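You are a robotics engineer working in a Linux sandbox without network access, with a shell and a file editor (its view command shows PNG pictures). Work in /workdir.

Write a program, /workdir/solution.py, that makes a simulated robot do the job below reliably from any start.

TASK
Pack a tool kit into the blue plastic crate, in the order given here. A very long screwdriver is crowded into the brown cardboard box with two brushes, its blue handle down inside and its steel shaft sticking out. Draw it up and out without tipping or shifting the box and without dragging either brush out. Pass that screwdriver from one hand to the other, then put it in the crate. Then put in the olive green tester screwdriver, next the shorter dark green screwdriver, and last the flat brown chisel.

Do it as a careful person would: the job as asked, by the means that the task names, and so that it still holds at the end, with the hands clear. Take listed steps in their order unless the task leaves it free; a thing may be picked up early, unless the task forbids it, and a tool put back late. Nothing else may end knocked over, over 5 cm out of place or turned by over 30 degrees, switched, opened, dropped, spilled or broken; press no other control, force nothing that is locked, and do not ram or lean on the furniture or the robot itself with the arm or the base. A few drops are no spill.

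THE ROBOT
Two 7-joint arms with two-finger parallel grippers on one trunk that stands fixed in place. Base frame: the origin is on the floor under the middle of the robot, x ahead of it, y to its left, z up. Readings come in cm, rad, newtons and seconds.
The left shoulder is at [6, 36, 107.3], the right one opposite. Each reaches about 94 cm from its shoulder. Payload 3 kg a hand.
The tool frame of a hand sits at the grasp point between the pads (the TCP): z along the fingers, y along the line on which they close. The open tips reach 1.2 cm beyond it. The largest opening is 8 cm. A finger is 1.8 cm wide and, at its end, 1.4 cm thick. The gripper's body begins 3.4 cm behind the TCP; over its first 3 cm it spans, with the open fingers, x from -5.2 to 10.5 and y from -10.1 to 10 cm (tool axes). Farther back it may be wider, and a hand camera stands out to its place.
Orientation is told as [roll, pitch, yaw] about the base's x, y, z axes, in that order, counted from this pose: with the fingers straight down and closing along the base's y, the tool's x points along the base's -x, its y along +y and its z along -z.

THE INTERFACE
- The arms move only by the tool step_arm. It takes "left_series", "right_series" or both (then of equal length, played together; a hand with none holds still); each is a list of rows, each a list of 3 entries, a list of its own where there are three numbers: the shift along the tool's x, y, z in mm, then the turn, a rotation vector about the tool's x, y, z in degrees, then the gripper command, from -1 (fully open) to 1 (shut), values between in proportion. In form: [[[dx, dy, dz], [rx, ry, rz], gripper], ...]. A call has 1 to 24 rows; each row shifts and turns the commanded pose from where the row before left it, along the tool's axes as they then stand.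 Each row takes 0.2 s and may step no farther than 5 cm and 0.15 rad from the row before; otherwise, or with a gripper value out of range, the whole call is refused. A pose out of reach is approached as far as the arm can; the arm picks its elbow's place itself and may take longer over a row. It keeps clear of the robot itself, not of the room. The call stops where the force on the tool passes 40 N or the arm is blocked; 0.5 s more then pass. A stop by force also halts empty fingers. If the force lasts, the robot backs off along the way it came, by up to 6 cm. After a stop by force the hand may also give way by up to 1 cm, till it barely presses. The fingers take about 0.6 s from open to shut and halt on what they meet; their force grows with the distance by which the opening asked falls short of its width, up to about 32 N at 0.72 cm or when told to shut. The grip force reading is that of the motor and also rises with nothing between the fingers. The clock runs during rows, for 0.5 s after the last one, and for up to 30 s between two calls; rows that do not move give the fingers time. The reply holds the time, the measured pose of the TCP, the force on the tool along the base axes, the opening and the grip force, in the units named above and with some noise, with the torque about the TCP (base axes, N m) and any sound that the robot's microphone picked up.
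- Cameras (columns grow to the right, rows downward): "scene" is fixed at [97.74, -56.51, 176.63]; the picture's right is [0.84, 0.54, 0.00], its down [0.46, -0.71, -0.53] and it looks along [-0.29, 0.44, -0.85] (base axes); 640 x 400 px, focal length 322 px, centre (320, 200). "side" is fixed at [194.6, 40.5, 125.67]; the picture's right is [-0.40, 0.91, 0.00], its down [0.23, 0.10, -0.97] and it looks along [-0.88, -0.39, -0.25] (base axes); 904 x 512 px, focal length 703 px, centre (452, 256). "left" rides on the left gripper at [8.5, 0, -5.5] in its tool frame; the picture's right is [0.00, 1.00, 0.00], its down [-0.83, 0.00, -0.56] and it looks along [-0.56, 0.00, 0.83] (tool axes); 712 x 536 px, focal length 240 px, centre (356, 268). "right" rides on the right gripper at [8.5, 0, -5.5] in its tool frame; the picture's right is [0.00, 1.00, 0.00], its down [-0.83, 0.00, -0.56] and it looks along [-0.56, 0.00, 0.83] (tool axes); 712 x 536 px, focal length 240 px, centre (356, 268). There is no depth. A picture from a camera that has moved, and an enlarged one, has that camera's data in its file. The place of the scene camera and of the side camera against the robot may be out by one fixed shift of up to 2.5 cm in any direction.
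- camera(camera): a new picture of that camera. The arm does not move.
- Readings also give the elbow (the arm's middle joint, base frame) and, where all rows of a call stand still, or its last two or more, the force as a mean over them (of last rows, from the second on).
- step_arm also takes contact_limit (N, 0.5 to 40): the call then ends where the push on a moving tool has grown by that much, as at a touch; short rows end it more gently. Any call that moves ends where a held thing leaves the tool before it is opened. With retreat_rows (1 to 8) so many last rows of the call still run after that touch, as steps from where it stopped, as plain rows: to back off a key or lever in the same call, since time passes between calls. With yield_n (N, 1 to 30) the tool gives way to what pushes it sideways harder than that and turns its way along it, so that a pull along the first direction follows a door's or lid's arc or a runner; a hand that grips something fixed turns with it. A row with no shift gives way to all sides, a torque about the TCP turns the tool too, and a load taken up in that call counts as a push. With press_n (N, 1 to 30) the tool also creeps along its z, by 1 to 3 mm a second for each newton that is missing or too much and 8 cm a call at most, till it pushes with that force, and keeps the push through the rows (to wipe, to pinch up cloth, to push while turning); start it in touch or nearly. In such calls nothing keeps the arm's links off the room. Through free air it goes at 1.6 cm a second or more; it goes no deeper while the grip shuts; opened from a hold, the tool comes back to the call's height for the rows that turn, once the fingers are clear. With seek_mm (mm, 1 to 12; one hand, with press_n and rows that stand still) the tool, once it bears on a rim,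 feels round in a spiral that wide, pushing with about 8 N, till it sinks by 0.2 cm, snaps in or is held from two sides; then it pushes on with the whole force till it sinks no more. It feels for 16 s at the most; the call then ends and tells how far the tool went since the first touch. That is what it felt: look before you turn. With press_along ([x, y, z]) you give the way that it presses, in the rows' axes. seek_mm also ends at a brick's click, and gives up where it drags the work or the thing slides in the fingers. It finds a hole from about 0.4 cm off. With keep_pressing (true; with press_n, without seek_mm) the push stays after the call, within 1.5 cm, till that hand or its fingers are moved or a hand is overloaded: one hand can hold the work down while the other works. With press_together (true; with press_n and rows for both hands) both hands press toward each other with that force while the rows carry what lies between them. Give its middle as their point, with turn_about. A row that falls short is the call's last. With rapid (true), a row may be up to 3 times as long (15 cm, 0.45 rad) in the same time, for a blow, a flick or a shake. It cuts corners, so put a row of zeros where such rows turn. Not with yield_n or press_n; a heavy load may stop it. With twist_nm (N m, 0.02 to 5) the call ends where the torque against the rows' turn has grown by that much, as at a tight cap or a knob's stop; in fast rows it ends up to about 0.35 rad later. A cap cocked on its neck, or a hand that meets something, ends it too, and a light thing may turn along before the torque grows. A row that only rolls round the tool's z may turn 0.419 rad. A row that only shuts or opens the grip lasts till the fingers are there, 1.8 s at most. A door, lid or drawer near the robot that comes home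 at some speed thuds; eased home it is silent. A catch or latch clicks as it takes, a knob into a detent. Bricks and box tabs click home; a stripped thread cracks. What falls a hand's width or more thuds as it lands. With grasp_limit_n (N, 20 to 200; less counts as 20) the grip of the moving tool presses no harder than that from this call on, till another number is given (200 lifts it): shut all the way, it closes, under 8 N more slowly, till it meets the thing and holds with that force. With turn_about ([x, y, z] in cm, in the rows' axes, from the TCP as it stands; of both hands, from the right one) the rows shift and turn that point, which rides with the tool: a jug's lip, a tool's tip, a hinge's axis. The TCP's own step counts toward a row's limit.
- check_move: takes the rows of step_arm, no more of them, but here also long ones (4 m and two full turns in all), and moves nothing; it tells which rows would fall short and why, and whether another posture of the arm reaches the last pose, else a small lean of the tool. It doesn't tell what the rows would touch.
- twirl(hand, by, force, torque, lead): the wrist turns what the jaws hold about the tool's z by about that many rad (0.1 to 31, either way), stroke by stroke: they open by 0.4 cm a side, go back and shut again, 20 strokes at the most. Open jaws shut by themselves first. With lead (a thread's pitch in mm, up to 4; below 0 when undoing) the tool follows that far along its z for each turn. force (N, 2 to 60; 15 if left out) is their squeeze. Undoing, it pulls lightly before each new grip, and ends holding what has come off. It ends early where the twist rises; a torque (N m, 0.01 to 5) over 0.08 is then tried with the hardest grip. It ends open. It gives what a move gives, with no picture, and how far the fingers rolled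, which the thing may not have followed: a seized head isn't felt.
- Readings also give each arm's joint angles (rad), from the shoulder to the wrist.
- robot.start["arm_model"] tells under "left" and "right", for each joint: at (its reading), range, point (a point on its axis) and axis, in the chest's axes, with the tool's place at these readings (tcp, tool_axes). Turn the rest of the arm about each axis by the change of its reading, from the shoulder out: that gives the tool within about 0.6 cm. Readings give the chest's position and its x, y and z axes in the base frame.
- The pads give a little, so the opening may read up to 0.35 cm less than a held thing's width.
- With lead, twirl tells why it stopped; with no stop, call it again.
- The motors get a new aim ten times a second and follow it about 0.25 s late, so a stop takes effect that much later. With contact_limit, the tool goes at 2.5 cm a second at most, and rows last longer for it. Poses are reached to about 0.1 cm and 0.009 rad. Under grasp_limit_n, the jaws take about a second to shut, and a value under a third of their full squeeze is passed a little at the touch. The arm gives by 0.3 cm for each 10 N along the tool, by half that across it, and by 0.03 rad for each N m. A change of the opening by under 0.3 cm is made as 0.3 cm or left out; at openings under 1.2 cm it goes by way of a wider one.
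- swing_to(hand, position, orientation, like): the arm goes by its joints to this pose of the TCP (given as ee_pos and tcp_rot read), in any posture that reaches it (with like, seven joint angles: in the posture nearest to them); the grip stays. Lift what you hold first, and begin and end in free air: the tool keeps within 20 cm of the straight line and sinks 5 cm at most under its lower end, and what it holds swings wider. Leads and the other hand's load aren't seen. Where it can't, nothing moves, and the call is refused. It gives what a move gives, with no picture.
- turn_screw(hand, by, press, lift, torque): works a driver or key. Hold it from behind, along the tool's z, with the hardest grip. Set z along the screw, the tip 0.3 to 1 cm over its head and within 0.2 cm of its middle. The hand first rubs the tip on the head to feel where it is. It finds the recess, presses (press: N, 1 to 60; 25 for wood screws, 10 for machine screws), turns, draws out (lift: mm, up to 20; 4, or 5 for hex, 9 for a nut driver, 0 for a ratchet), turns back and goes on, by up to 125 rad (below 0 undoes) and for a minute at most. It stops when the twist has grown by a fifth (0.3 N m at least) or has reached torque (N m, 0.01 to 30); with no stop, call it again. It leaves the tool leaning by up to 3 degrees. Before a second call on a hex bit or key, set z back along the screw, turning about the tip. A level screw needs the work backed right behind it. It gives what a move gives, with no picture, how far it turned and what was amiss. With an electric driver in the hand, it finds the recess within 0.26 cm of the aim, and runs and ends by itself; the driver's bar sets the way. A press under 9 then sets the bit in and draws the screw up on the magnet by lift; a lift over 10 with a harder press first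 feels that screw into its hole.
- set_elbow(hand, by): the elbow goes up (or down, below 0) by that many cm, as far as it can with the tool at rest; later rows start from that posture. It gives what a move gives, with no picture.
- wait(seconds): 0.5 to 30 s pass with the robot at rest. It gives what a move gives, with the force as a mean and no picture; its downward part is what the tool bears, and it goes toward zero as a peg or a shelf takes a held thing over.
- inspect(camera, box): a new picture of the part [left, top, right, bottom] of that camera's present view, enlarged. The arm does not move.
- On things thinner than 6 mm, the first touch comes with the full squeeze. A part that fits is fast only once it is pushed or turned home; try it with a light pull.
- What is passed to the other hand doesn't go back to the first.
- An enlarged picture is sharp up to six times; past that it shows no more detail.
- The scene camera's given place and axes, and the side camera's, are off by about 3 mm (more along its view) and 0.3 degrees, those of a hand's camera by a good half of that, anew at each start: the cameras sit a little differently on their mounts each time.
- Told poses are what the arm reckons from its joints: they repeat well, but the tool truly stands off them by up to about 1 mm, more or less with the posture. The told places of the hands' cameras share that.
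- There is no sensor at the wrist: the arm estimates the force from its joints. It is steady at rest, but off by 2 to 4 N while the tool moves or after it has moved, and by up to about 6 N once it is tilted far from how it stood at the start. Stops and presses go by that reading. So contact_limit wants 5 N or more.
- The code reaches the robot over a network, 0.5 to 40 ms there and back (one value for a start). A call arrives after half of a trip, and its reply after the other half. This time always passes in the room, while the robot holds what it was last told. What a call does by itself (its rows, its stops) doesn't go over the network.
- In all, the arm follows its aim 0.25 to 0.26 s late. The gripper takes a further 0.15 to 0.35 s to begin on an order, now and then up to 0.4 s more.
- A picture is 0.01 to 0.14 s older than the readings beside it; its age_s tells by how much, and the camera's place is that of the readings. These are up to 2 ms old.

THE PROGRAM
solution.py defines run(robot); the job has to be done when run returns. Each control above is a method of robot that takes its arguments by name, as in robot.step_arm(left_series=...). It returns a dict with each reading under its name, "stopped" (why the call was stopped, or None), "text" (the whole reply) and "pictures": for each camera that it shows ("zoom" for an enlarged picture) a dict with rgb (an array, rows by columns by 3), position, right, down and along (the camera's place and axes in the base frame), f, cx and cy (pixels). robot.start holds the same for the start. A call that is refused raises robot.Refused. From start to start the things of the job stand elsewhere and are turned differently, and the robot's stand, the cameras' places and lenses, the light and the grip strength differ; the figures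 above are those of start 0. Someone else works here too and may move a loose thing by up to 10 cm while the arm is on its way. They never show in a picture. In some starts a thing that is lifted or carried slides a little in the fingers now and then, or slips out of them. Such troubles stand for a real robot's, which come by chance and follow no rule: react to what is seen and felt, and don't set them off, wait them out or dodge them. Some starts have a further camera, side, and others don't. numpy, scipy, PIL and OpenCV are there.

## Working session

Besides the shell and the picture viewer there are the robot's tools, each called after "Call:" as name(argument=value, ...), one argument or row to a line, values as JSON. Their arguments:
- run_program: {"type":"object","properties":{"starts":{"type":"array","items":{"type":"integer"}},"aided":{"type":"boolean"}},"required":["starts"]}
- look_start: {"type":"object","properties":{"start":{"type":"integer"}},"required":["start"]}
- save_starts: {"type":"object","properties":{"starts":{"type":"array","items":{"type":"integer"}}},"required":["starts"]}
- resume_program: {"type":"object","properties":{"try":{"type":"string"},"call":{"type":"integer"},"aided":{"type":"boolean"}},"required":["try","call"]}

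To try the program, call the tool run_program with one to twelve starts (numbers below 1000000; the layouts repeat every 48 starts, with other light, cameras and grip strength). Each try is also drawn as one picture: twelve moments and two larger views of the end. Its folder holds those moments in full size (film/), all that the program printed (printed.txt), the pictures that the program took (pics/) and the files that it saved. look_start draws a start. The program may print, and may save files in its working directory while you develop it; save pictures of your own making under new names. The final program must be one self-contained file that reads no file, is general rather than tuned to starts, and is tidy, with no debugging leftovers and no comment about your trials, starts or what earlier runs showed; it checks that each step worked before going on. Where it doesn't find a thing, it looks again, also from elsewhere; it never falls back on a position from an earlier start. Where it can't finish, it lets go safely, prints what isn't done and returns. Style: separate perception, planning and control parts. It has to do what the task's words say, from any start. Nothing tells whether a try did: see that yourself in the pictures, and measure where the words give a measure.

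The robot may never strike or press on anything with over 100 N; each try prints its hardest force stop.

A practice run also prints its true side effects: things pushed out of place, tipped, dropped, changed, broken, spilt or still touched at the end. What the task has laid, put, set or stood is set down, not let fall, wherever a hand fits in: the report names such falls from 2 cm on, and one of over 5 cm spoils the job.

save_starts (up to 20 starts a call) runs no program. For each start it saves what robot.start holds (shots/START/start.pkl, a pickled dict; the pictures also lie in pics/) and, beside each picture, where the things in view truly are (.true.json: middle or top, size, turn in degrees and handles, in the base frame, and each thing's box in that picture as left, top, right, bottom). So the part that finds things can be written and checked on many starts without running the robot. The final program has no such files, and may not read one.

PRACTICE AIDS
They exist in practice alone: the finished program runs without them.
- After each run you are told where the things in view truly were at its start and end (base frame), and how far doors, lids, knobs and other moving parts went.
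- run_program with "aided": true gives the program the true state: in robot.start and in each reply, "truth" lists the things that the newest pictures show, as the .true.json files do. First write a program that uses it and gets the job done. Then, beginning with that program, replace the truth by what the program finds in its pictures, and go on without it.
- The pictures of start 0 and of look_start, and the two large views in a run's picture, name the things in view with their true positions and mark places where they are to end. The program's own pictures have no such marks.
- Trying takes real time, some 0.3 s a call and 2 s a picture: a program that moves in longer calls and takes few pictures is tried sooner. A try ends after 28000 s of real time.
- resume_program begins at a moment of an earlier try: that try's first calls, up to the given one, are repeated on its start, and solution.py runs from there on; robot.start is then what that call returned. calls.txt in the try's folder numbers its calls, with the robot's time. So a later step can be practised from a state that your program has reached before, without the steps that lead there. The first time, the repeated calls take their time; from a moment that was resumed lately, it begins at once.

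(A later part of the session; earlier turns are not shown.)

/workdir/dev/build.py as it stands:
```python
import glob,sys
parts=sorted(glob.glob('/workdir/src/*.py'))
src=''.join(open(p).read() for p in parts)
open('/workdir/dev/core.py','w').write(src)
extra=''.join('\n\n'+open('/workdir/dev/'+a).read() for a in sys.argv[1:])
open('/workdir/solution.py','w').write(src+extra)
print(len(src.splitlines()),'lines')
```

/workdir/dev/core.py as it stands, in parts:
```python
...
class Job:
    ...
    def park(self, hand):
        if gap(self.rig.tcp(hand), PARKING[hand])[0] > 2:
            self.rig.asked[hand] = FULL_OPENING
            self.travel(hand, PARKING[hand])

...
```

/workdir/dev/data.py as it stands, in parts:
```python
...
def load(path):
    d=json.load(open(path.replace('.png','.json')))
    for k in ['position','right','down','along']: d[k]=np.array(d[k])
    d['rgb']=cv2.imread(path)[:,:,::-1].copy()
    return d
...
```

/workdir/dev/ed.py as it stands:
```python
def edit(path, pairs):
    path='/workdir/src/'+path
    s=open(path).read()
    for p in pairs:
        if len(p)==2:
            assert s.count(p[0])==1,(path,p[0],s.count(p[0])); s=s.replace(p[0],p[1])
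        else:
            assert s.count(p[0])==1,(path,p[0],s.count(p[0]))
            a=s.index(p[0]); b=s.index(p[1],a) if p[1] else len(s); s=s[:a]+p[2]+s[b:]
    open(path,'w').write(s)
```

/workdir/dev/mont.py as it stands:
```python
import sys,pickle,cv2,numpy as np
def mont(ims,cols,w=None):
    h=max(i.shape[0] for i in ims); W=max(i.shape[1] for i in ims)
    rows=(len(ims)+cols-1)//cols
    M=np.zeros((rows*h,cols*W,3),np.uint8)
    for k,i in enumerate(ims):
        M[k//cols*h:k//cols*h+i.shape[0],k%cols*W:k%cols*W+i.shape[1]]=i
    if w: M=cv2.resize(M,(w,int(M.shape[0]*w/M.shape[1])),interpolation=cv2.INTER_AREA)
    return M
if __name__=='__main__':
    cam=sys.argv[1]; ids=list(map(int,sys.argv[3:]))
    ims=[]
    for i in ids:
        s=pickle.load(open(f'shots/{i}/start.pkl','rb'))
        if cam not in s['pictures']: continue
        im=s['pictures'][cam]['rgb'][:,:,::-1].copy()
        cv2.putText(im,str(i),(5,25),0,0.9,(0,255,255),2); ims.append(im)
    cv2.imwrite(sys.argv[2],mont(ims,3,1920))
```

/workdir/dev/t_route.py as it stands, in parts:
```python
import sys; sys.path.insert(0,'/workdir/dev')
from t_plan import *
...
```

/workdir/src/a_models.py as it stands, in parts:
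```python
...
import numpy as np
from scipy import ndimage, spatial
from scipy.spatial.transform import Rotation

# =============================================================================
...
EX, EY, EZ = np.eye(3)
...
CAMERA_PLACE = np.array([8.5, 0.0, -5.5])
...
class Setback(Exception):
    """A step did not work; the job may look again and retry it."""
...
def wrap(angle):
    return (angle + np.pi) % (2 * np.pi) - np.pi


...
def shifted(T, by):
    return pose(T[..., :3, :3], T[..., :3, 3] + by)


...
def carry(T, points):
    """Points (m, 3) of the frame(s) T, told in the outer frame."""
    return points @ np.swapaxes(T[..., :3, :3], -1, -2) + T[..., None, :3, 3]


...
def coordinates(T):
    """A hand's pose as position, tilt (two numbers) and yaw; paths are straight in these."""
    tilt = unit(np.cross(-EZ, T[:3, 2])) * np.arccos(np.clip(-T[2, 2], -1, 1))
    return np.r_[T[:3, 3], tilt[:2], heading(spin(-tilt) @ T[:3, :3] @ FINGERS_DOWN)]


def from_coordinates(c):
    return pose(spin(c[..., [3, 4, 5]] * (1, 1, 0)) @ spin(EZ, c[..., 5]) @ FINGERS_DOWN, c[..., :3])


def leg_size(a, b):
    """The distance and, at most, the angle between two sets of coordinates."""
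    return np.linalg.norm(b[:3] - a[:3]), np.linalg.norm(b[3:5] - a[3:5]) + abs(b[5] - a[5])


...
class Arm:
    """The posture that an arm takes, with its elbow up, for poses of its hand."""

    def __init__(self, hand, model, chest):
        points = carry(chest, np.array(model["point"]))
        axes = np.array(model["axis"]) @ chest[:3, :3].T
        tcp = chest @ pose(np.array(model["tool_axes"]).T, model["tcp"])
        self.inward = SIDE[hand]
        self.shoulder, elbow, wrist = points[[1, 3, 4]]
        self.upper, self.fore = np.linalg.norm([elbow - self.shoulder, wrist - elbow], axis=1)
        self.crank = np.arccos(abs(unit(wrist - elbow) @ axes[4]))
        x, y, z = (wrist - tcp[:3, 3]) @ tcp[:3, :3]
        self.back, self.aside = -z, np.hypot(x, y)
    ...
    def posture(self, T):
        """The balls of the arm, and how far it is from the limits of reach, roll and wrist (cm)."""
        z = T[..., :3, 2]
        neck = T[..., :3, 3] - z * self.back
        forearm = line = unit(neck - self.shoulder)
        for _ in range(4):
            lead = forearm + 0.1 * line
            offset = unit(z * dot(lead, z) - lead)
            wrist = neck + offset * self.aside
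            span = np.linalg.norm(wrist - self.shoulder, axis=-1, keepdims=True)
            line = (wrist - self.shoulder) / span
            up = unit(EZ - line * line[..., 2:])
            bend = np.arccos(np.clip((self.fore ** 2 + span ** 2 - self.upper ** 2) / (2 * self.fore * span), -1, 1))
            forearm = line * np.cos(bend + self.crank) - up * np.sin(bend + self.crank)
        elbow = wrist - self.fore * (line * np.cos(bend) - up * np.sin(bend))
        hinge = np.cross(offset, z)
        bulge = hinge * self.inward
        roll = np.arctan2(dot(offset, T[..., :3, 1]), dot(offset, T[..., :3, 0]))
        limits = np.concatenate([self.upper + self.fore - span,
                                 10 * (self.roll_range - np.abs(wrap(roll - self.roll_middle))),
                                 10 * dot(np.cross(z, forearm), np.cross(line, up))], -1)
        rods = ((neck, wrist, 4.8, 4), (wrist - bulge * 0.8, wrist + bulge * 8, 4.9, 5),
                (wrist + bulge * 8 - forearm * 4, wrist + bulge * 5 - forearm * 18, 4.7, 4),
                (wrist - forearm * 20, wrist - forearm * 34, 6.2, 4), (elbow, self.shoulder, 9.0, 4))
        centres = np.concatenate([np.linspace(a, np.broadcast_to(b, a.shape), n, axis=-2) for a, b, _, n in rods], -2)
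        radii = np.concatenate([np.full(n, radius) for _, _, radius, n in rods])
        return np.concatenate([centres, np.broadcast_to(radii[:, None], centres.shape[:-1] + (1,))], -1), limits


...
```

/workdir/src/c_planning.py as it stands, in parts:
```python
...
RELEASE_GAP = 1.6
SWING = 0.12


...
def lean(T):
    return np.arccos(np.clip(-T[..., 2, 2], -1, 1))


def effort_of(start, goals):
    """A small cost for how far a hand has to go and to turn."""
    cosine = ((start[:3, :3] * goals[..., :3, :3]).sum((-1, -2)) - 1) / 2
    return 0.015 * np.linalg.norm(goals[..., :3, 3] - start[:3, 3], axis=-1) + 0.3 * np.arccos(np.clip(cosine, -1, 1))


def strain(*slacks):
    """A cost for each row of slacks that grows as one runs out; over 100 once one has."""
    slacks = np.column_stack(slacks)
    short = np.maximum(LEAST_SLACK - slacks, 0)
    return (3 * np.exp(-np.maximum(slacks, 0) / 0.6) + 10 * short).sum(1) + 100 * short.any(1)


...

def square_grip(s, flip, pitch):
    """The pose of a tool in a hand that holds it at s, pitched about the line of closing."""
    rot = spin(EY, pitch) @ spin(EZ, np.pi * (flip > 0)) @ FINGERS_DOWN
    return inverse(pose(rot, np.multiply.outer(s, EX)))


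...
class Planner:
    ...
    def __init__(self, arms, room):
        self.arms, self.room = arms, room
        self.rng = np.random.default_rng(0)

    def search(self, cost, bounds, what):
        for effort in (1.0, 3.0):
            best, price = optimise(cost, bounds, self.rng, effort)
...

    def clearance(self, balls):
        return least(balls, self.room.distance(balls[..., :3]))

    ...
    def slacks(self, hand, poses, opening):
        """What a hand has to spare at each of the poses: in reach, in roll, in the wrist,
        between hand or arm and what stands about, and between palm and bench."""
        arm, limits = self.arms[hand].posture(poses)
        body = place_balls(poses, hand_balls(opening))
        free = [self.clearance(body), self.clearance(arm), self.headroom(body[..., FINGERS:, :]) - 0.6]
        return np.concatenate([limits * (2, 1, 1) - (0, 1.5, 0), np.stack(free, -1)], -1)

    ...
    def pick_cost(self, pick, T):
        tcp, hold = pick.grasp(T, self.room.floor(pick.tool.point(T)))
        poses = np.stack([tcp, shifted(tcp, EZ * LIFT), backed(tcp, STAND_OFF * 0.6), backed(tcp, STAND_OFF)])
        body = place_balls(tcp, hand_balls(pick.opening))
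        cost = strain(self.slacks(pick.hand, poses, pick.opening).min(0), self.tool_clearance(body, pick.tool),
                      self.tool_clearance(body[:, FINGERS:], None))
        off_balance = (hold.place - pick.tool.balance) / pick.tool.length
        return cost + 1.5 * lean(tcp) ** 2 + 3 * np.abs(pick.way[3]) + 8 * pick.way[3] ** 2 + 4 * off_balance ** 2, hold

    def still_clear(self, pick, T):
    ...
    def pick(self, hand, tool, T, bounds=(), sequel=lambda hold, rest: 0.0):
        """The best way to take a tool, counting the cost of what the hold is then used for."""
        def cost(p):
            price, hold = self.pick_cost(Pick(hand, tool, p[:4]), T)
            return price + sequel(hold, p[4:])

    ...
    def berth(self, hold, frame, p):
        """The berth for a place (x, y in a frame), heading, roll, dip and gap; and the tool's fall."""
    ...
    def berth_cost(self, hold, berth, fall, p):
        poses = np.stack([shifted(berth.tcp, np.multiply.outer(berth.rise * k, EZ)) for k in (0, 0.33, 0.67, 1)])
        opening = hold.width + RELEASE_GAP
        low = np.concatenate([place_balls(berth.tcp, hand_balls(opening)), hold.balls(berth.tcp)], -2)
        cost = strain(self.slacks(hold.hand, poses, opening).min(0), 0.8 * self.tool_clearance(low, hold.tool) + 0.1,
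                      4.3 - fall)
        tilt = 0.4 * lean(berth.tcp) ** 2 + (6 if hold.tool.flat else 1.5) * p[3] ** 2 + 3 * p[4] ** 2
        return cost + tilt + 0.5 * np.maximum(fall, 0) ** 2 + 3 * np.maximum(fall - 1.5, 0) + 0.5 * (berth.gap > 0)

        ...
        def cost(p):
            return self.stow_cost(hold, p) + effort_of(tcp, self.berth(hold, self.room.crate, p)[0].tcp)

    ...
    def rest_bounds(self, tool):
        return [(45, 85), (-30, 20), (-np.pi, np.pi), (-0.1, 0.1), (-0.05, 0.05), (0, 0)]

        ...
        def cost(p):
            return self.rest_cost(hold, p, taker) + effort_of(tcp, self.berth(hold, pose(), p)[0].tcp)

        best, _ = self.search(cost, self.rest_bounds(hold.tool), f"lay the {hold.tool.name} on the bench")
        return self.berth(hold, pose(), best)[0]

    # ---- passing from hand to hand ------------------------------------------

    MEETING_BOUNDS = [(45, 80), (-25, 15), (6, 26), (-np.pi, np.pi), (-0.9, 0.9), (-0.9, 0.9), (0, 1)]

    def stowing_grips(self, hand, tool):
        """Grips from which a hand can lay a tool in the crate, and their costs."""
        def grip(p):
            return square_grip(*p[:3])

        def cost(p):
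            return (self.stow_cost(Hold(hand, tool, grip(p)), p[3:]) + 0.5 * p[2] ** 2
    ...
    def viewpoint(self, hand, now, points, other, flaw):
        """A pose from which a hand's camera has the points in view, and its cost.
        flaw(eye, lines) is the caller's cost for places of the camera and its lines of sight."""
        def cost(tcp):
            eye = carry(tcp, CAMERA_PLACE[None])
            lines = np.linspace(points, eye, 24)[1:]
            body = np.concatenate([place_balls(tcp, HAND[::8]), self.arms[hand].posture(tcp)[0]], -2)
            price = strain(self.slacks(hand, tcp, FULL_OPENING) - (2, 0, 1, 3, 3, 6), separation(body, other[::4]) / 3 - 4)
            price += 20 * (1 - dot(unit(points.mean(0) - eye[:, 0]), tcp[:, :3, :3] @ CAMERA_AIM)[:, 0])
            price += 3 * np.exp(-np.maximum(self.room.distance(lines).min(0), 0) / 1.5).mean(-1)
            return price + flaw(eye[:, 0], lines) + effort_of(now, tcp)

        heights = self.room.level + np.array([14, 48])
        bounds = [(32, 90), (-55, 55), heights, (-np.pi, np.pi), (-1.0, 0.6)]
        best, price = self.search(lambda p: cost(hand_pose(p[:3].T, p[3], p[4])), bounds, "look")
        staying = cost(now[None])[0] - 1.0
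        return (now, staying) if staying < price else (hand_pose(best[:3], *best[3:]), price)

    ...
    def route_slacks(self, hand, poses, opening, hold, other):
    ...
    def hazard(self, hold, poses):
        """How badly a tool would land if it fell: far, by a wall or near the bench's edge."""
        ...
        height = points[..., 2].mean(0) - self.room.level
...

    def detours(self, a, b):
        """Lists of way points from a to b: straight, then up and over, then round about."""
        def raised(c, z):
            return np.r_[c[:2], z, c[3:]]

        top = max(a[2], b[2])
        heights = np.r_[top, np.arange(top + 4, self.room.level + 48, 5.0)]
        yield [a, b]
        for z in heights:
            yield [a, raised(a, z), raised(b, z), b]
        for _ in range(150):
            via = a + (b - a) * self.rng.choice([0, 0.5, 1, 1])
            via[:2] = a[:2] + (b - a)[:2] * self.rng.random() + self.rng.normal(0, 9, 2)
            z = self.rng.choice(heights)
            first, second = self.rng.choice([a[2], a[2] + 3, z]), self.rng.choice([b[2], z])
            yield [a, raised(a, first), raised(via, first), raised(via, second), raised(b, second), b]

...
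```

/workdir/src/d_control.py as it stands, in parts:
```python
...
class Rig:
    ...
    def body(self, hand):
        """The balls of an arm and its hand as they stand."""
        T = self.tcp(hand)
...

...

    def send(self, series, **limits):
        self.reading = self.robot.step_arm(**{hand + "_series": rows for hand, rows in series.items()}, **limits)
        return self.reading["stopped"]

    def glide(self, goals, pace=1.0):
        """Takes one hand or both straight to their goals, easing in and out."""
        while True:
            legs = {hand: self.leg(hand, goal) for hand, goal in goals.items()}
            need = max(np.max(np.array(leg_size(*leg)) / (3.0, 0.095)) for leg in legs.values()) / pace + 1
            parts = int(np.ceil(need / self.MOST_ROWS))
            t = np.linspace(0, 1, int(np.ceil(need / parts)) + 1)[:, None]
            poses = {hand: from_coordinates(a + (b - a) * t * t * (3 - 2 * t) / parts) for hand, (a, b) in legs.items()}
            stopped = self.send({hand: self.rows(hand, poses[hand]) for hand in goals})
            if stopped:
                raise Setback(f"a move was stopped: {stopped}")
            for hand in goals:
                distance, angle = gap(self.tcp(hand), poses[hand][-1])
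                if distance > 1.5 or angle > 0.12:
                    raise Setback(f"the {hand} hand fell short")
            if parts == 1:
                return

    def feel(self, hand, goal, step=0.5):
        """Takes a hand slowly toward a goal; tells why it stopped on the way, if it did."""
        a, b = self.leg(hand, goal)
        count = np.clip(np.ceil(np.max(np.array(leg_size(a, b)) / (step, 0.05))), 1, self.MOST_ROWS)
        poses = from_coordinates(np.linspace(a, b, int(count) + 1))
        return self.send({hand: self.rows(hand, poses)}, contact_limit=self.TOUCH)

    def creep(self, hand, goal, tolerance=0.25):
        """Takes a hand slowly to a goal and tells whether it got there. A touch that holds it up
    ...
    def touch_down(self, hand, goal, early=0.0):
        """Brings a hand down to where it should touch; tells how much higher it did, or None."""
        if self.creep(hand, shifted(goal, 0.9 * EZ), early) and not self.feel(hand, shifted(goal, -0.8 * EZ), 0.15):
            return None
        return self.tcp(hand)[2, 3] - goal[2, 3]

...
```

```bash
cd /workdir && grep -E "^(go|  elbow|refused|the|left hand)" runs/012_start13/printed.txt | cut -c1-200
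```

```text
go  t3 [ 66.01  14.02 119.9    0.     0.05   0.  ] [ 0.17  0.31  0.22  1.32 -0.05  1.57  0.39] elbow err [-0.45 -1.2   0.08]
  elbow t4 [ 65.98  14.01 119.95   0.     0.05   0.  ] [ 0.17  0.31  0.22  1.32 -0.05  1.57  0.39] elbow err [-0.5  -1.19  0.12]
go  t8 [ 44.16  46.05 115.86  -0.42  -0.27  -1.  ] [-0.02 -0.62 -0.37  2.48  0.3   1.16 -1.45] elbow err [ 3.3  -7.44  0.95]
  elbow t9 [ 44.1   46.03 115.87  -0.42  -0.27  -1.  ] [-0.21 -0.59 -0.22  2.47  0.4   1.19 -1.54] elbow err [ 2.04 -4.18  0.32]
go  t13 [ 55.    -5.02 105.17  -0.25   0.18  -2.2 ] [ 0.34  0.3   0.31  1.75  0.24  1.1  -1.67] elbow err [-1.27 -1.73  0.13]
  elbow t14 [ 55.04  -5.01 105.15  -0.25   0.18  -2.2 ] [ 0.34  0.3   0.31  1.75  0.24  1.1  -1.67] elbow err [-1.23 -1.73  0.11]
go  t17 [ 55.09   0.   104.94   0.01  -0.1   -3.  ] [ 0.34  0.17  0.33  1.93 -0.15  0.98 -2.26] elbow err [-0.95 -1.25  0.06]
  elbow t18 [ 55.07  -0.01 104.97   0.01  -0.1   -3.  ] [ 0.34  0.17  0.33  1.93 -0.15  0.98 -2.26] elbow err [-0.98 -1.14  0.06]
go  t23 [ 70.    29.99 105.13   0.09   0.05  -1.  ] [ 0.14  0.34 -0.03  1.65 -0.07  1.22 -0.87] elbow err [0.03 0.29 0.04]
  elbow t24 [ 69.99  29.98 105.14   0.09   0.05  -1.  ] [ 0.14  0.34 -0.03  1.65 -0.07  1.22 -0.87] elbow err [0.02 0.28 0.04]
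go  t29 [ 52.02  29.97 105.    -0.09   0.05   1.  ] [ 0.17 -0.2  -0.07  2.35  0.09  1.04  1.06] elbow err [-0.05 -0.39  0.02]
  elbow t30 [ 52.03  29.97 105.    -0.09   0.05   1.  ] [ 0.17 -0.2  -0.07  2.35  0.09  1.04  1.06] elbow err [-0.01 -0.39  0.01]
go  t33 [ 54.96   0.03 104.9   -0.3   -0.01   1.6 ] [0.38 0.12 0.21 2.03 0.29 0.84 2.01] elbow err [-0.38 -0.53  0.03]
  elbow t34 [ 54.95   0.03 104.91  -0.3   -0.01   1.6 ] [0.38 0.12 0.21 2.03 0.29 0.84 2.  ] elbow err [-0.41 -0.52  0.04]
go  t42 [ 43.99  45.96 115.99  -0.42  -0.27  -1.  ] [ 0.35 -0.77 -0.66  2.49  0.02  1.12 -1.21] elbow err [  5.39 -15.53   3.77]
  elbow t43 [ 44.    45.94 115.98  -0.42  -0.27  -1.  ] [-0.2  -0.6  -0.22  2.47  0.4   1.19 -1.53] elbow err [ 2.12 -4.32  0.39]
go  t46 [ 35.33  25.66 106.24  -0.5   -0.45  -0.85] [-0.92 -1.73  0.81  3.04  1.52  1.82 -1.53] elbow err [-9.54 35.95 20.25]
  elbow t47 [ 35.31  25.63 106.27  -0.51  -0.44  -0.86] [-0.9  -1.7   0.8   3.03  1.5   1.79 -1.53] elbow err [-8.94 35.43 19.26]
the left hand fell short t: 50.9
left hand out of reach, approached as far as the arm can: row 18 (row 18: the arm would meet the o
go  t51 [ 60.47  -0.36 105.17  -0.27   0.08  -2.  ] [-1.58 -1.11  1.52  1.65  1.38  1.7  -2.08] elbow err [ 6.59 19.36 13.27]
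  elbow t53 [ 60.46  -0.35 105.16  -0.28   0.08  -2.  ] [-2.02 -0.38  2.45  1.72  0.58  1.13 -1.78] elbow err [2.55 4.99 0.8 ]
go  t59 [ 66.09  14.02 119.93   0.01   0.05  -0.  ] [-1.97 -0.56  1.95  1.29  0.52  1.66  0.06] elbow err [1.81 9.08 2.52]
go  t64 [ 43.98  46.01 115.98  -0.43  -0.27  -1.  ] [-2.23  1.29  2.18  2.44 -0.61  1.31 -0.67] elbow err [  3.37 -32.05  17.91]
go  t68 [ 55.17  -4.98 104.91  -0.24   0.18  -2.2 ] [-0.45  0.87  1.42  1.71 -0.61  1.23 -1.14] elbow err [-12.02 -13.56   8.47]
go  t71 [ 54.94  -0.   104.95   0.01  -0.1   -3.  ] [-0.57  0.81  1.53  1.87 -0.93  1.31 -1.78] elbow err [-13.35 -13.56   8.22]
go  t77 [ 70.07  29.99 104.97   0.08   0.06  -1.  ] [-0.78  0.65  1.15  1.61 -0.66  1.38 -0.52] elbow err [ -2.47 -12.02   3.75]
go  t82 [ 52.06  29.98 105.01  -0.08   0.05   0.99] [-1.09 -0.46  1.1   2.31  0.53  1.17  0.7 ] elbow err [ 0.21 12.7   2.61]
go  t85 [ 55.07   0.05 104.9   -0.29  -0.01   1.61] [-1.31 -0.55  1.71  1.97  0.92  1.13  1.63] elbow err [ 6.68 12.51  4.09]
go  t92 [ 44.09  46.01 116.07  -0.42  -0.27  -1.  ] [-0.57 -0.58  0.08  2.45  0.56  1.28 -1.67] elbow err [-0.81  1.33  0.03]
go  t95 [ 35.28  25.66 106.36  -0.51  -0.44  -0.86] [-0.93 -1.72  0.81  3.03  1.52  1.83 -1.53] elbow err [-9.86 35.89 20.04]
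the left hand fell short t: 99.4
left hand out of reach, approached as far as the arm can: row 18 (row 18: the arm would meet the oth
go  t99 [ 60.45  -0.29 105.14  -0.28   0.08  -2.  ] [-1.58 -1.15  1.49  1.66  1.42  1.73 -2.09] elbow err [ 6.51 19.94 14.24]
  elbow t102 [ 60.44  -0.3  105.18  -0.28   0.09  -2.  ] [-2.03 -0.38  2.46  1.72  0.59  1.13 -1.78] elbow err [2.53 4.96 0.71]
  elbow t103 [ 60.4   -0.35 105.15  -0.28   0.09  -2.  ] [-2.3  -0.32  2.77  1.74  0.46  1.09 -1.71] elbow err [1.34 2.44 0.21]
go  t109 [ 65.98  14.02 119.92  -0.01   0.05   0.  ] [-2.02 -0.49  2.07  1.32  0.44  1.62  0.11] elbow err [1.68 7.6  1.81]
  elbow t111 [ 65.99  13.98 119.9   -0.     0.05  -0.  ] [-2.45 -0.32  2.71  1.33  0.15  1.56  0.27] elbow err [0.77 2.47 0.2 ]
```

```bash
cd /workdir
cat > /tmp/e1.py <<'EOF'
import sys; sys.path.insert(0,'/workdir/dev')
from ed import edit
edit('a_models.py',[
("from scipy import ndimage, spatial\n","from scipy import ndimage, spatial\nfrom scipy.sparse import csgraph\n"),
("""    return np.linalg.norm(b[:3] - a[:3]), np.linalg.norm(b[3:5] - a[3:5]) + abs(b[5] - a[5])
""","""    step = b - a
    turn = np.linalg.norm(step[..., 3:5], axis=-1) + np.abs(step[..., 5])
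    return np.stack([np.linalg.norm(step[..., :3], axis=-1), turn], -1)
"""),
("""    \"\"\"The posture that an arm takes, with its elbow up, for poses of its hand.\"\"\"
""","""    \"\"\"The posture that an arm takes, with its elbow up, for poses of its hand.\"\"\"
    FOLDED = 30.0
    ELBOW = -4
"""),
("""        limits = np.concatenate([self.upper + self.fore - span,
                                 10 * (self.roll_range - np.abs(wrap(roll - self.roll_middle))),
""","""        limits = np.concatenate([np.minimum(2 * (self.upper + self.fore - span), (span - self.FOLDED) / 4),
                                 10 * (self.roll_range - np.abs(wrap(roll - self.roll_middle))) - 1.5,
"""),
])
edit('c_planning.py',[
("SWING = 0.12\n","SWING = 0.2\n"),
("""        self.rng = np.random.default_rng(0)

    def search""","""        self.rng = np.random.default_rng(0)
        self.mishaps = []

    def search"""),
("""    def clearance(self, balls):""","""    def wariness(self, tcp):
        \"\"\"A cost for poses that are like those at which a hand was held up.\"\"\"
        return sum(6 * np.exp(-effort_of(T, tcp) / 0.12) for T in self.mishaps)

    def clearance(self, balls):"""),
("np.concatenate([limits * (2, 1, 1) - (0, 1.5, 0), np.stack(free, -1)], -1)","np.concatenate([limits, np.stack(free, -1)], -1)"),
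("""        off_balance = (hold.place - pick.tool.balance) / pick.tool.length
        return cost + 1.5 * lean(tcp) ** 2 + 3 * np.abs(pick.way[3]) + 8 * pick.way[3] ** 2 + 4 * off_balance ** 2, hold
""","""        off_balance, skew = (hold.place - pick.tool.balance) / pick.tool.length, np.abs(pick.way[3])
        cost += 1.5 * lean(tcp) ** 2 + 3 * skew + 8 * skew ** 2 + 4 * off_balance ** 2
        return cost + self.wariness(tcp), hold
"""),
("""        return cost + tilt + 0.5 * np.maximum(fall, 0) ** 2""","""        cost += tilt + self.wariness(berth.tcp)
        return cost + 0.5 * np.maximum(fall, 0) ** 2"""),
("return [(45, 85), (-30, 20), (-np.pi, np.pi)","return [(45, 85), (-30, 30), (-np.pi, np.pi)"),
("MEETING_BOUNDS = [(45, 80), (-25, 15),","MEETING_BOUNDS = [(45, 80), (-22, 22),"),
("    def detours(self, a, b):",None,'''    def way_points(self, a, b, count=150):
        """The two ends of a route, places above them, and places strewn about between them."""
        heights = np.arange(min(a[2], b[2]), max(a[2], b[2], self.room.level + 45), 3.0)
        above = [np.r_[c[:2], z, c[3:]] for c in (a, b) for z in (*heights, a[2], b[2]) if z > c[2] + 1]
        shares = np.clip(self.rng.uniform(-0.4, 1.4, (count, 2)), 0, 1)
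        strewn = a + (b - a) * np.repeat(shares, 3, axis=1)
        strewn[:, :2] += self.rng.normal(0, 10, (count, 2)) * (self.rng.random((count, 1)) < 0.7)
        strewn[:, 2] = self.rng.choice(heights, count)
        return np.vstack([a, b, *above, strewn])

    def route(self, hand, start, goal, opening, hold, other):
        """Poses that lead a hand, with what it holds, to a goal and keep it clear of all."""
        def roll_to_spare(end):
            return min(self.arms[hand].posture(from_coordinates(np.linspace(a, end, 90)))[1][:, 1].min(), 0)

        def slacks(c):
            nearness = np.clip(1.3 - np.linalg.norm(c[:, :3] - [[a[:3]], [b[:3]]], axis=-1) / 10, 0, 1)
            return (self.route_slacks(hand, from_coordinates(c), opening, hold, other)
                    + (nearness[..., None] * allowance[:, None]).max(0))

        def leg_strain(i, j):
            return strain(slacks(np.linspace(points[i], points[j], int(sizes[i, j] / 2.5) + 2)).min(0)[None])[0]

        a, b = coordinates(start), coordinates(goal)
        turn = wrap(b[5] - a[5])
        b = max((np.r_[b[:5], a[5] + t] for t in (turn, turn - np.copysign(2 * np.pi, turn))), key=roll_to_spare)
        allowance = np.maximum(0.6 - self.route_slacks(hand, np.stack([start, goal]), opening, hold, other), 0)
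        points = self.way_points(a, b)
        crowding = strain(slacks(points))
        points, crowding = points[crowding < 100], crowding[crowding < 100]
        sizes = leg_size(points[:, None], points) @ (1, max(hold.lever, 12) if hold else 12)
        rates = 0.02 + 0.04 * (self.hazard(hold, from_coordinates(points)) if hold else 0 * crowding)
        path = cheapest_path(0.3 + sizes * (rates[:, None] + rates) / 2,
                             np.maximum(crowding[:, None], crowding), leg_strain)
        if path is None:
            raise Setback(f"there is no clear route for the {hand} hand")
        return [from_coordinates(c) for p, q in zip(points[path], points[path[1:]])
                for c in np.linspace(p, q, int(abs(q[5] - p[5]) / 2.2) + 2)[1:]]
'''),
("def square_grip(s, flip, pitch):",'''def cheapest_path(lengths, least_strains, strain_of, most_checks=250):
    """The cheapest chain of legs from point 0 to point 1, or None. The true strain of a leg,
    strain_of(i, j), is worked out only once the leg looks worth taking."""
    prices, known = lengths + least_strains + 0.3, np.zeros(lengths.shape, bool)
    while True:
        usable = (prices < 100) & (known | (known.sum() < 2 * most_checks))
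        following = csgraph.dijkstra(prices * usable, indices=1, return_predecessors=True)[1]
        if following[0] < 0:
            return None
        path = [0]
        while path[-1] != 1:
            path.append(following[path[-1]])
        unknown = [(i, j) for i, j in zip(path, path[1:]) if not known[i, j]]
        if not unknown:
            return path
        for i, j in unknown:
            prices[i, j] = prices[j, i] = lengths[i, j] + strain_of(i, j)
            known[i, j] = known[j, i] = True


def square_grip(s, flip, pitch):'''),
("""        def cost(tcp):
            eye = carry(tcp, CAMERA_PLACE[None])""","""        def cost(tcp):
            eye = carry(tcp, CAMERA_PLACE[None])"""),
("- (2, 0, 1, 3, 3, 6), separation","- (2.5, 0, 1, 3, 3, 6), separation"),
("bounds = [(32, 90), (-55, 55), heights","bounds = [(38, 90), (-55, 55), heights"),
])
edit('d_control.py',[
("""    def send(self, series, **limits):
        self.reading = self.robot.step_arm(**{hand + "_series": rows for hand, rows in series.items()}, **limits)
        return self.reading["stopped"]
""","""    def command(self, control, **arguments):
        \"\"\"Calls a control of the robot and tells why it was stopped, if it was.\"\"\"
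        try:
            self.reading = control(**arguments)
        except self.robot.Refused as refusal:
            raise Setback(f"a move was refused: {refusal}") from refusal
        return self.reading["stopped"]

    def send(self, series, **limits):
        return self.command(self.robot.step_arm, **{hand + "_series": rows for hand, rows in series.items()}, **limits)

    def lift_elbow(self, hand):
        \"\"\"Brings an elbow that has strayed back up to where the arm's model has it.\"\"\"
        stray = self.body(hand)[Arm.ELBOW, :3] - self.reading[hand + "_elbow"]
        if np.linalg.norm(stray) > 6:
            with suppress(Setback):
                self.command(self.robot.set_elbow, hand=hand, by=30)
"""),
("np.max(np.array(leg_size(*leg)) / (3.0, 0.095))","np.max(leg_size(*leg) / (3.0, 0.095))"),
("np.max(np.array(leg_size(a, b)) / (step, 0.05))","np.max(leg_size(a, b) / (step, 0.05))"),
("""        if self.creep(hand, shifted(goal, 0.9 * EZ), early) and not self.feel(hand, shifted(goal, -0.8 * EZ), 0.15):""",
"""        if self.creep(hand, shifted(goal, 0.9 * EZ), early) and not self.feel(hand, shifted(goal, -2.0 * EZ), 0.15):"""),
])
EOF
python3 /tmp/e1.py && grep -n "def __getattr__" -A3 dev/x_log.py && cat dev/t_route.py && sed -n 1,40p dev/t_perc.py
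```

```text
11:    def __getattr__(s, name):
12-        f = getattr(s._r, name)
13-        def call(**kw):
14-            r = f(**kw); _S["n"] += 1
import sys; sys.path.insert(0,'/workdir/dev')
from t_plan import *
def body(P,h,T): return np.vstack([place_balls(T,hand_balls(8.)),P.arms[h].posture(T)[0]])
for i in map(int,sys.argv[1:]):
    P,room=setup(i)
    pick,price=P.pick('left',SHORT,room.tools[SHORT],P.stow_bounds(SHORT),P.stow_cost)
    tcp,hold=pick.grasp(room.tools[SHORT],75.); tcp=shifted(tcp,EZ*LIFT); b=P.stow(hold,tcp); gate=shifted(b.tcp,EZ*b.rise)
    t0=time.time(); R=P.route('left',tcp,gate,1.4,hold,body(P,'right',PARKING['right']))
    print(i,coordinates(tcp),*[coordinates(T) for T in R],'%.1fs'%(time.time()-t0),sep='\n   ')
    t0=time.time(); V=P.side_view(PARKING['right'],hold,gate,body(P,'left',gate)); print('  view',coordinates(V),'%.1fs'%(time.time()-t0))
    t0=time.time(); R=P.route('right',PARKING['right'],V,8.,None,body(P,'left',gate)); print(len(R),'%.1fs'%(time.time()-t0))
    print(P.overlook('left',gate,np.array([60,0,75.]),body(P,'right',PARKING['right']),[]))
import sys,time,pickle,os
sys.path.insert(0,'/workdir/dev')
from core import *
import core
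from data import pics; from tab import truth
CAM=np.array([8.5,0,-5.5]); CAX=np.array([[0,1,0],[-0.8274,0,-0.5616],[-0.5616,0,0.8274]])
def mk(p,opening=8,cast=0.):
    v=View(p,cast); R=np.array([p['right'],p['down'],p['along']]).T@CAX
    v.blank_hand(pose(R,v.eye-R@CAM),opening); return v
def mkall(p):
    casts={h:colour_cast(mk(p['000_'+h])) for h in ['left','right']}
    return {k:mk(v,8,casts['left' if v['position'][1]>0 else 'right']) for k,v in p.items() if k[:3]!='000'}
def true_room(T):
    c=T['resale crate']; b=T['box']
    box=pose(spin(EZ,np.radians(b['yaw'])),(*b['centre'][:2],75))
    pts=np.vstack([chain((-20.3,y,z),(8,y,z),0.5)[:,:3] for y in (-1,0,1) for z in (16,17,18)]+[chain((-14.2,y,z+21),(-5,y,z+11),0.5)[:,:3] for y in (3.5,4.5,5.5) for z in (-1,0,1)])
    ex=T['long']['centre'][0]; edge=53 if ex>79.5 else 48 if ex>73 else 43
    return Room(75.,np.array([[edge,-80],[125,-80],[125,50],[edge,50.]]),pose(spin(EZ,np.radians(c['yaw'])),(*c['top'][:2],75)),box,carry(box,pts),np.empty((0,3)))
NAMES={LONG:'long',TESTER:'tester screwdriver',SHORT:'short',CHISEL:'cold chisel'}
def err(T,t,mod=180):
    c=t.get('centre',t.get('top')); return np.round(T[:2,3]-c[:2],2),round((np.degrees(heading(T))-t['yaw']+mod/2)%mod-mod/2,1)
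def report(views,room,T):
    for tool in KIT:
        t0=time.time(); S=sight_tool(views,room,tool,np.array([60,0,75.]),np.array([40,55])); t=T[NAMES[tool]]
        if not S: print('  ',tool.name,'NONE'); continue
        s=S[0]; P=pose(s.pose[:3,:3],tool.point(s.pose))
        rivals=[x.score for x in S if np.linalg.norm(tool.point(x.pose)-P[:3,3])>1.5]
        e=err(P,t,180 if tool.flat else 360); print(' |',tool.name[:2],'%.1f %.0f'%(np.linalg.norm(e[0]),e[1]),'%.2f/%.2f'%(s.score,max(rivals,default=0)),'%.0fs'%(time.time()-t0) if tool.flat else '',end='\n' if tool.flat else '')
if __name__=='__main__':
  for s in sys.argv[1:]:
    T=truth(int(s)%48); fn=f'/workdir/dev/cloud{s}.pkl'
    if os.path.exists(f'/workdir/runs/007_start{s}'):
        p=mkall(pics(f'007_start{s}')); print(s,end=''); report([v for k,v in p.items() if k.endswith('zoom')],true_room(T),T); continue
    p=mkall(pics(f'008_start{s}'))
    V={h:[v for k,v in p.items() if k.endswith(h)] for h in ['right','left']}
    if not os.path.exists(fn):
        t0=time.time(); C=[stereo_cloud(v[4],v[:4]) for v in V.values()]; print('stereo',time.time()-t0)
        pickle.dump(C,open(fn,'wb'))
    C=pickle.load(open(fn,'rb')); t0=time.time()
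    room=build_room(np.vstack([c[0] for c in C]),np.vstack([c[1] for c in C]),V['left'][::2]+V['right'][4:])
```

```bash
cd /workdir && cat > dev/t_scene0.py <<'EOF'
import sys,pickle,cv2,numpy as np
sys.path.insert(0,'/workdir/dev')
from mont import mont
ims=[]
for i in range(0,60,3):
    s=pickle.load(open(f'/workdir/shots/{i}/start.pkl','rb')); p=s['pictures']['scene']
    im=np.ascontiguousarray(np.asarray(p['rgb'])[...,::-1]); cv2.putText(im,'%d %s f%.0f'%(i,np.round(p['position']).astype(int),p['f']),(5,25),0,0.9,(0,255,255),2); ims.append(im)
cv2.imwrite('/workdir/dev/m1.png',mont(ims,5,1700))
EOF
python3 dev/t_scene0.py
```

```text
(no output)
```

View /workdir/dev/m1.png

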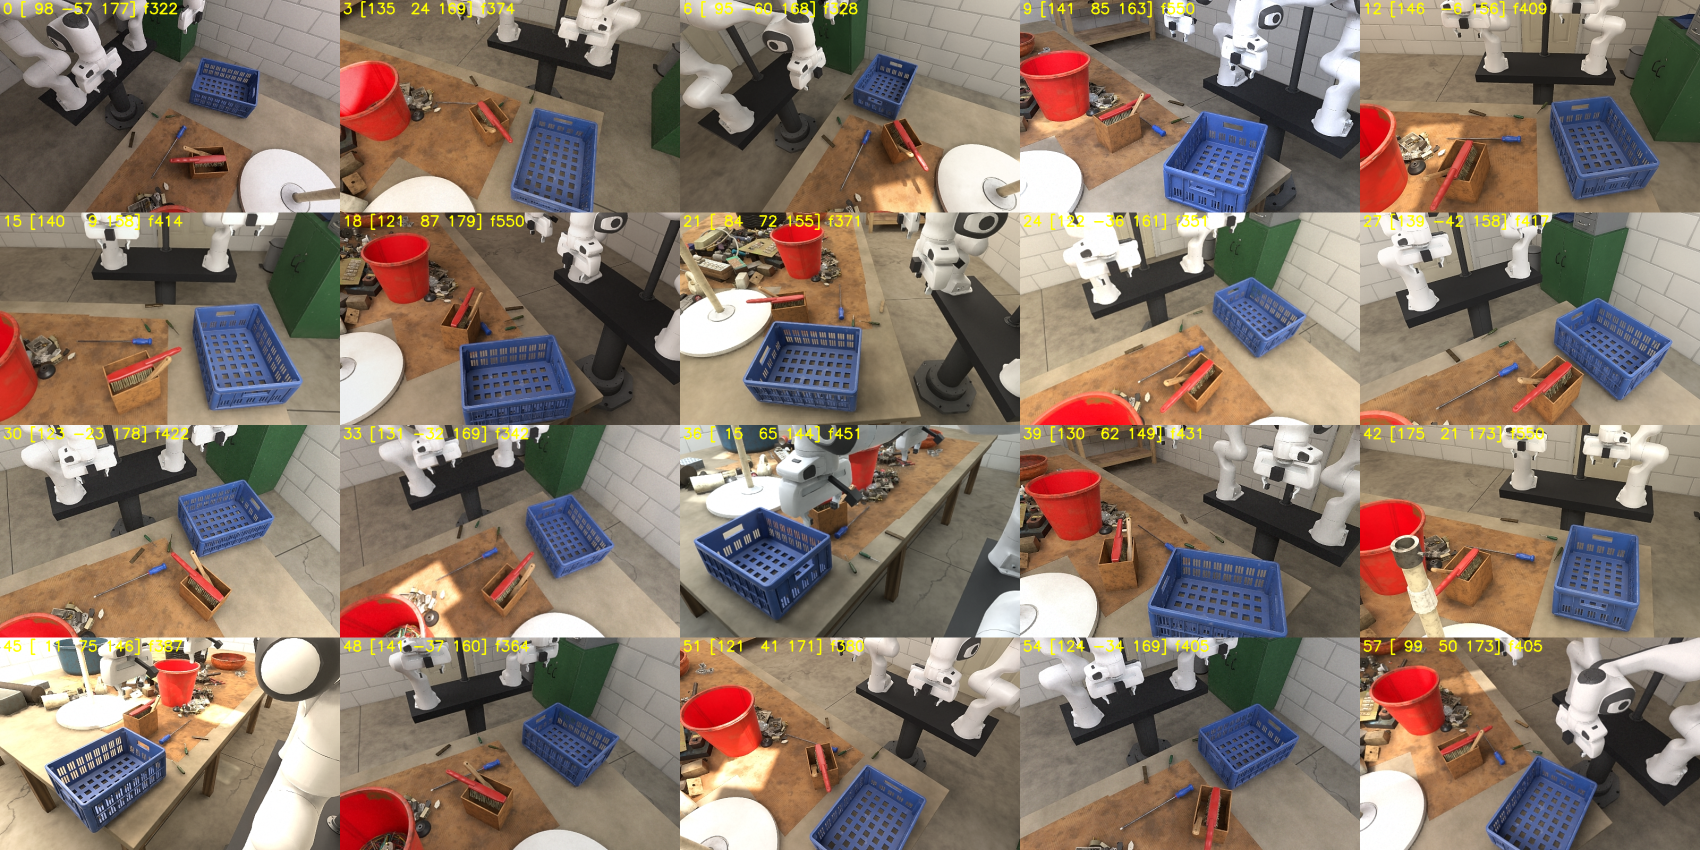

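```bash
cd /workdir && grep -c "cheapest_path" src/c_planning.py && grep -c "lift_elbow" src/d_control.py && grep -c FOLDED src/a_models.py && python3 dev/build.py && python3 dev/t_route.py 4 12 27
```

```text
2
1
2
1814 lines
4
   [ 68.29 -14.52  79.95   0.06  -0.19  -2.83]
   [64.76 -8.69 97.95  0.02 -0.14 -2.83]
   [83.25 26.91 97.11 -0.03 -0.07 -2.83]
   0.5s
  view [ 70.81 -18.64 119.6    0.56  -0.14   1.33] 0.2s
1 0.0s
(array([[  0.85,   0.35,   0.4 ,  60.13],
       [  0.31,  -0.94,   0.15,   0.4 ],
       [  0.43,   0.  ,  -0.9 , 105.97],
       [  0.  ,   0.  ,   0.  ,   1.  ]]), np.float64(0.7109554637594475))
12
   [ 60.06 -14.26  79.84  -0.05   0.01  -1.81]
   [ 67.55 -10.33  94.84  -0.05   0.02  -1.81]
   [80.35 17.46 96.89 -0.05  0.03 -1.81]
   0.1s
  view [ 44.82  -3.07 123.     0.18  -0.35   0.48] 0.1s
1 0.0s
(array([[  0.11,   0.99,   0.06,  59.46],
       [  0.87,  -0.13,   0.48,  -1.97],
       [  0.49,   0.  ,  -0.87, 105.21],
       [  0.  ,   0.  ,   0.  ,   1.  ]]), np.float64(0.8212112873044799))
27
   [ 65.81 -10.41  79.91  -0.13  -0.01  -1.46]
   [73.47 -5.46 94.91 -0.1  -0.07 -2.4 ]
   [86.96 26.67 97.25 -0.07 -0.1  -3.05]
   0.1s
  view [ 71.4  -19.52 113.86   0.66  -0.26   1.2 ] 0.1s
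1 0.0s
(array([[  0.89,   0.13,   0.43,  60.  ],
       [  0.11,  -0.99,   0.06,   0.43],
       [  0.43,   0.  ,  -0.9 , 105.81],
       [  0.  ,   0.  ,   0.  ,   1.  ]]), np.float64(0.7399916640049353))
```

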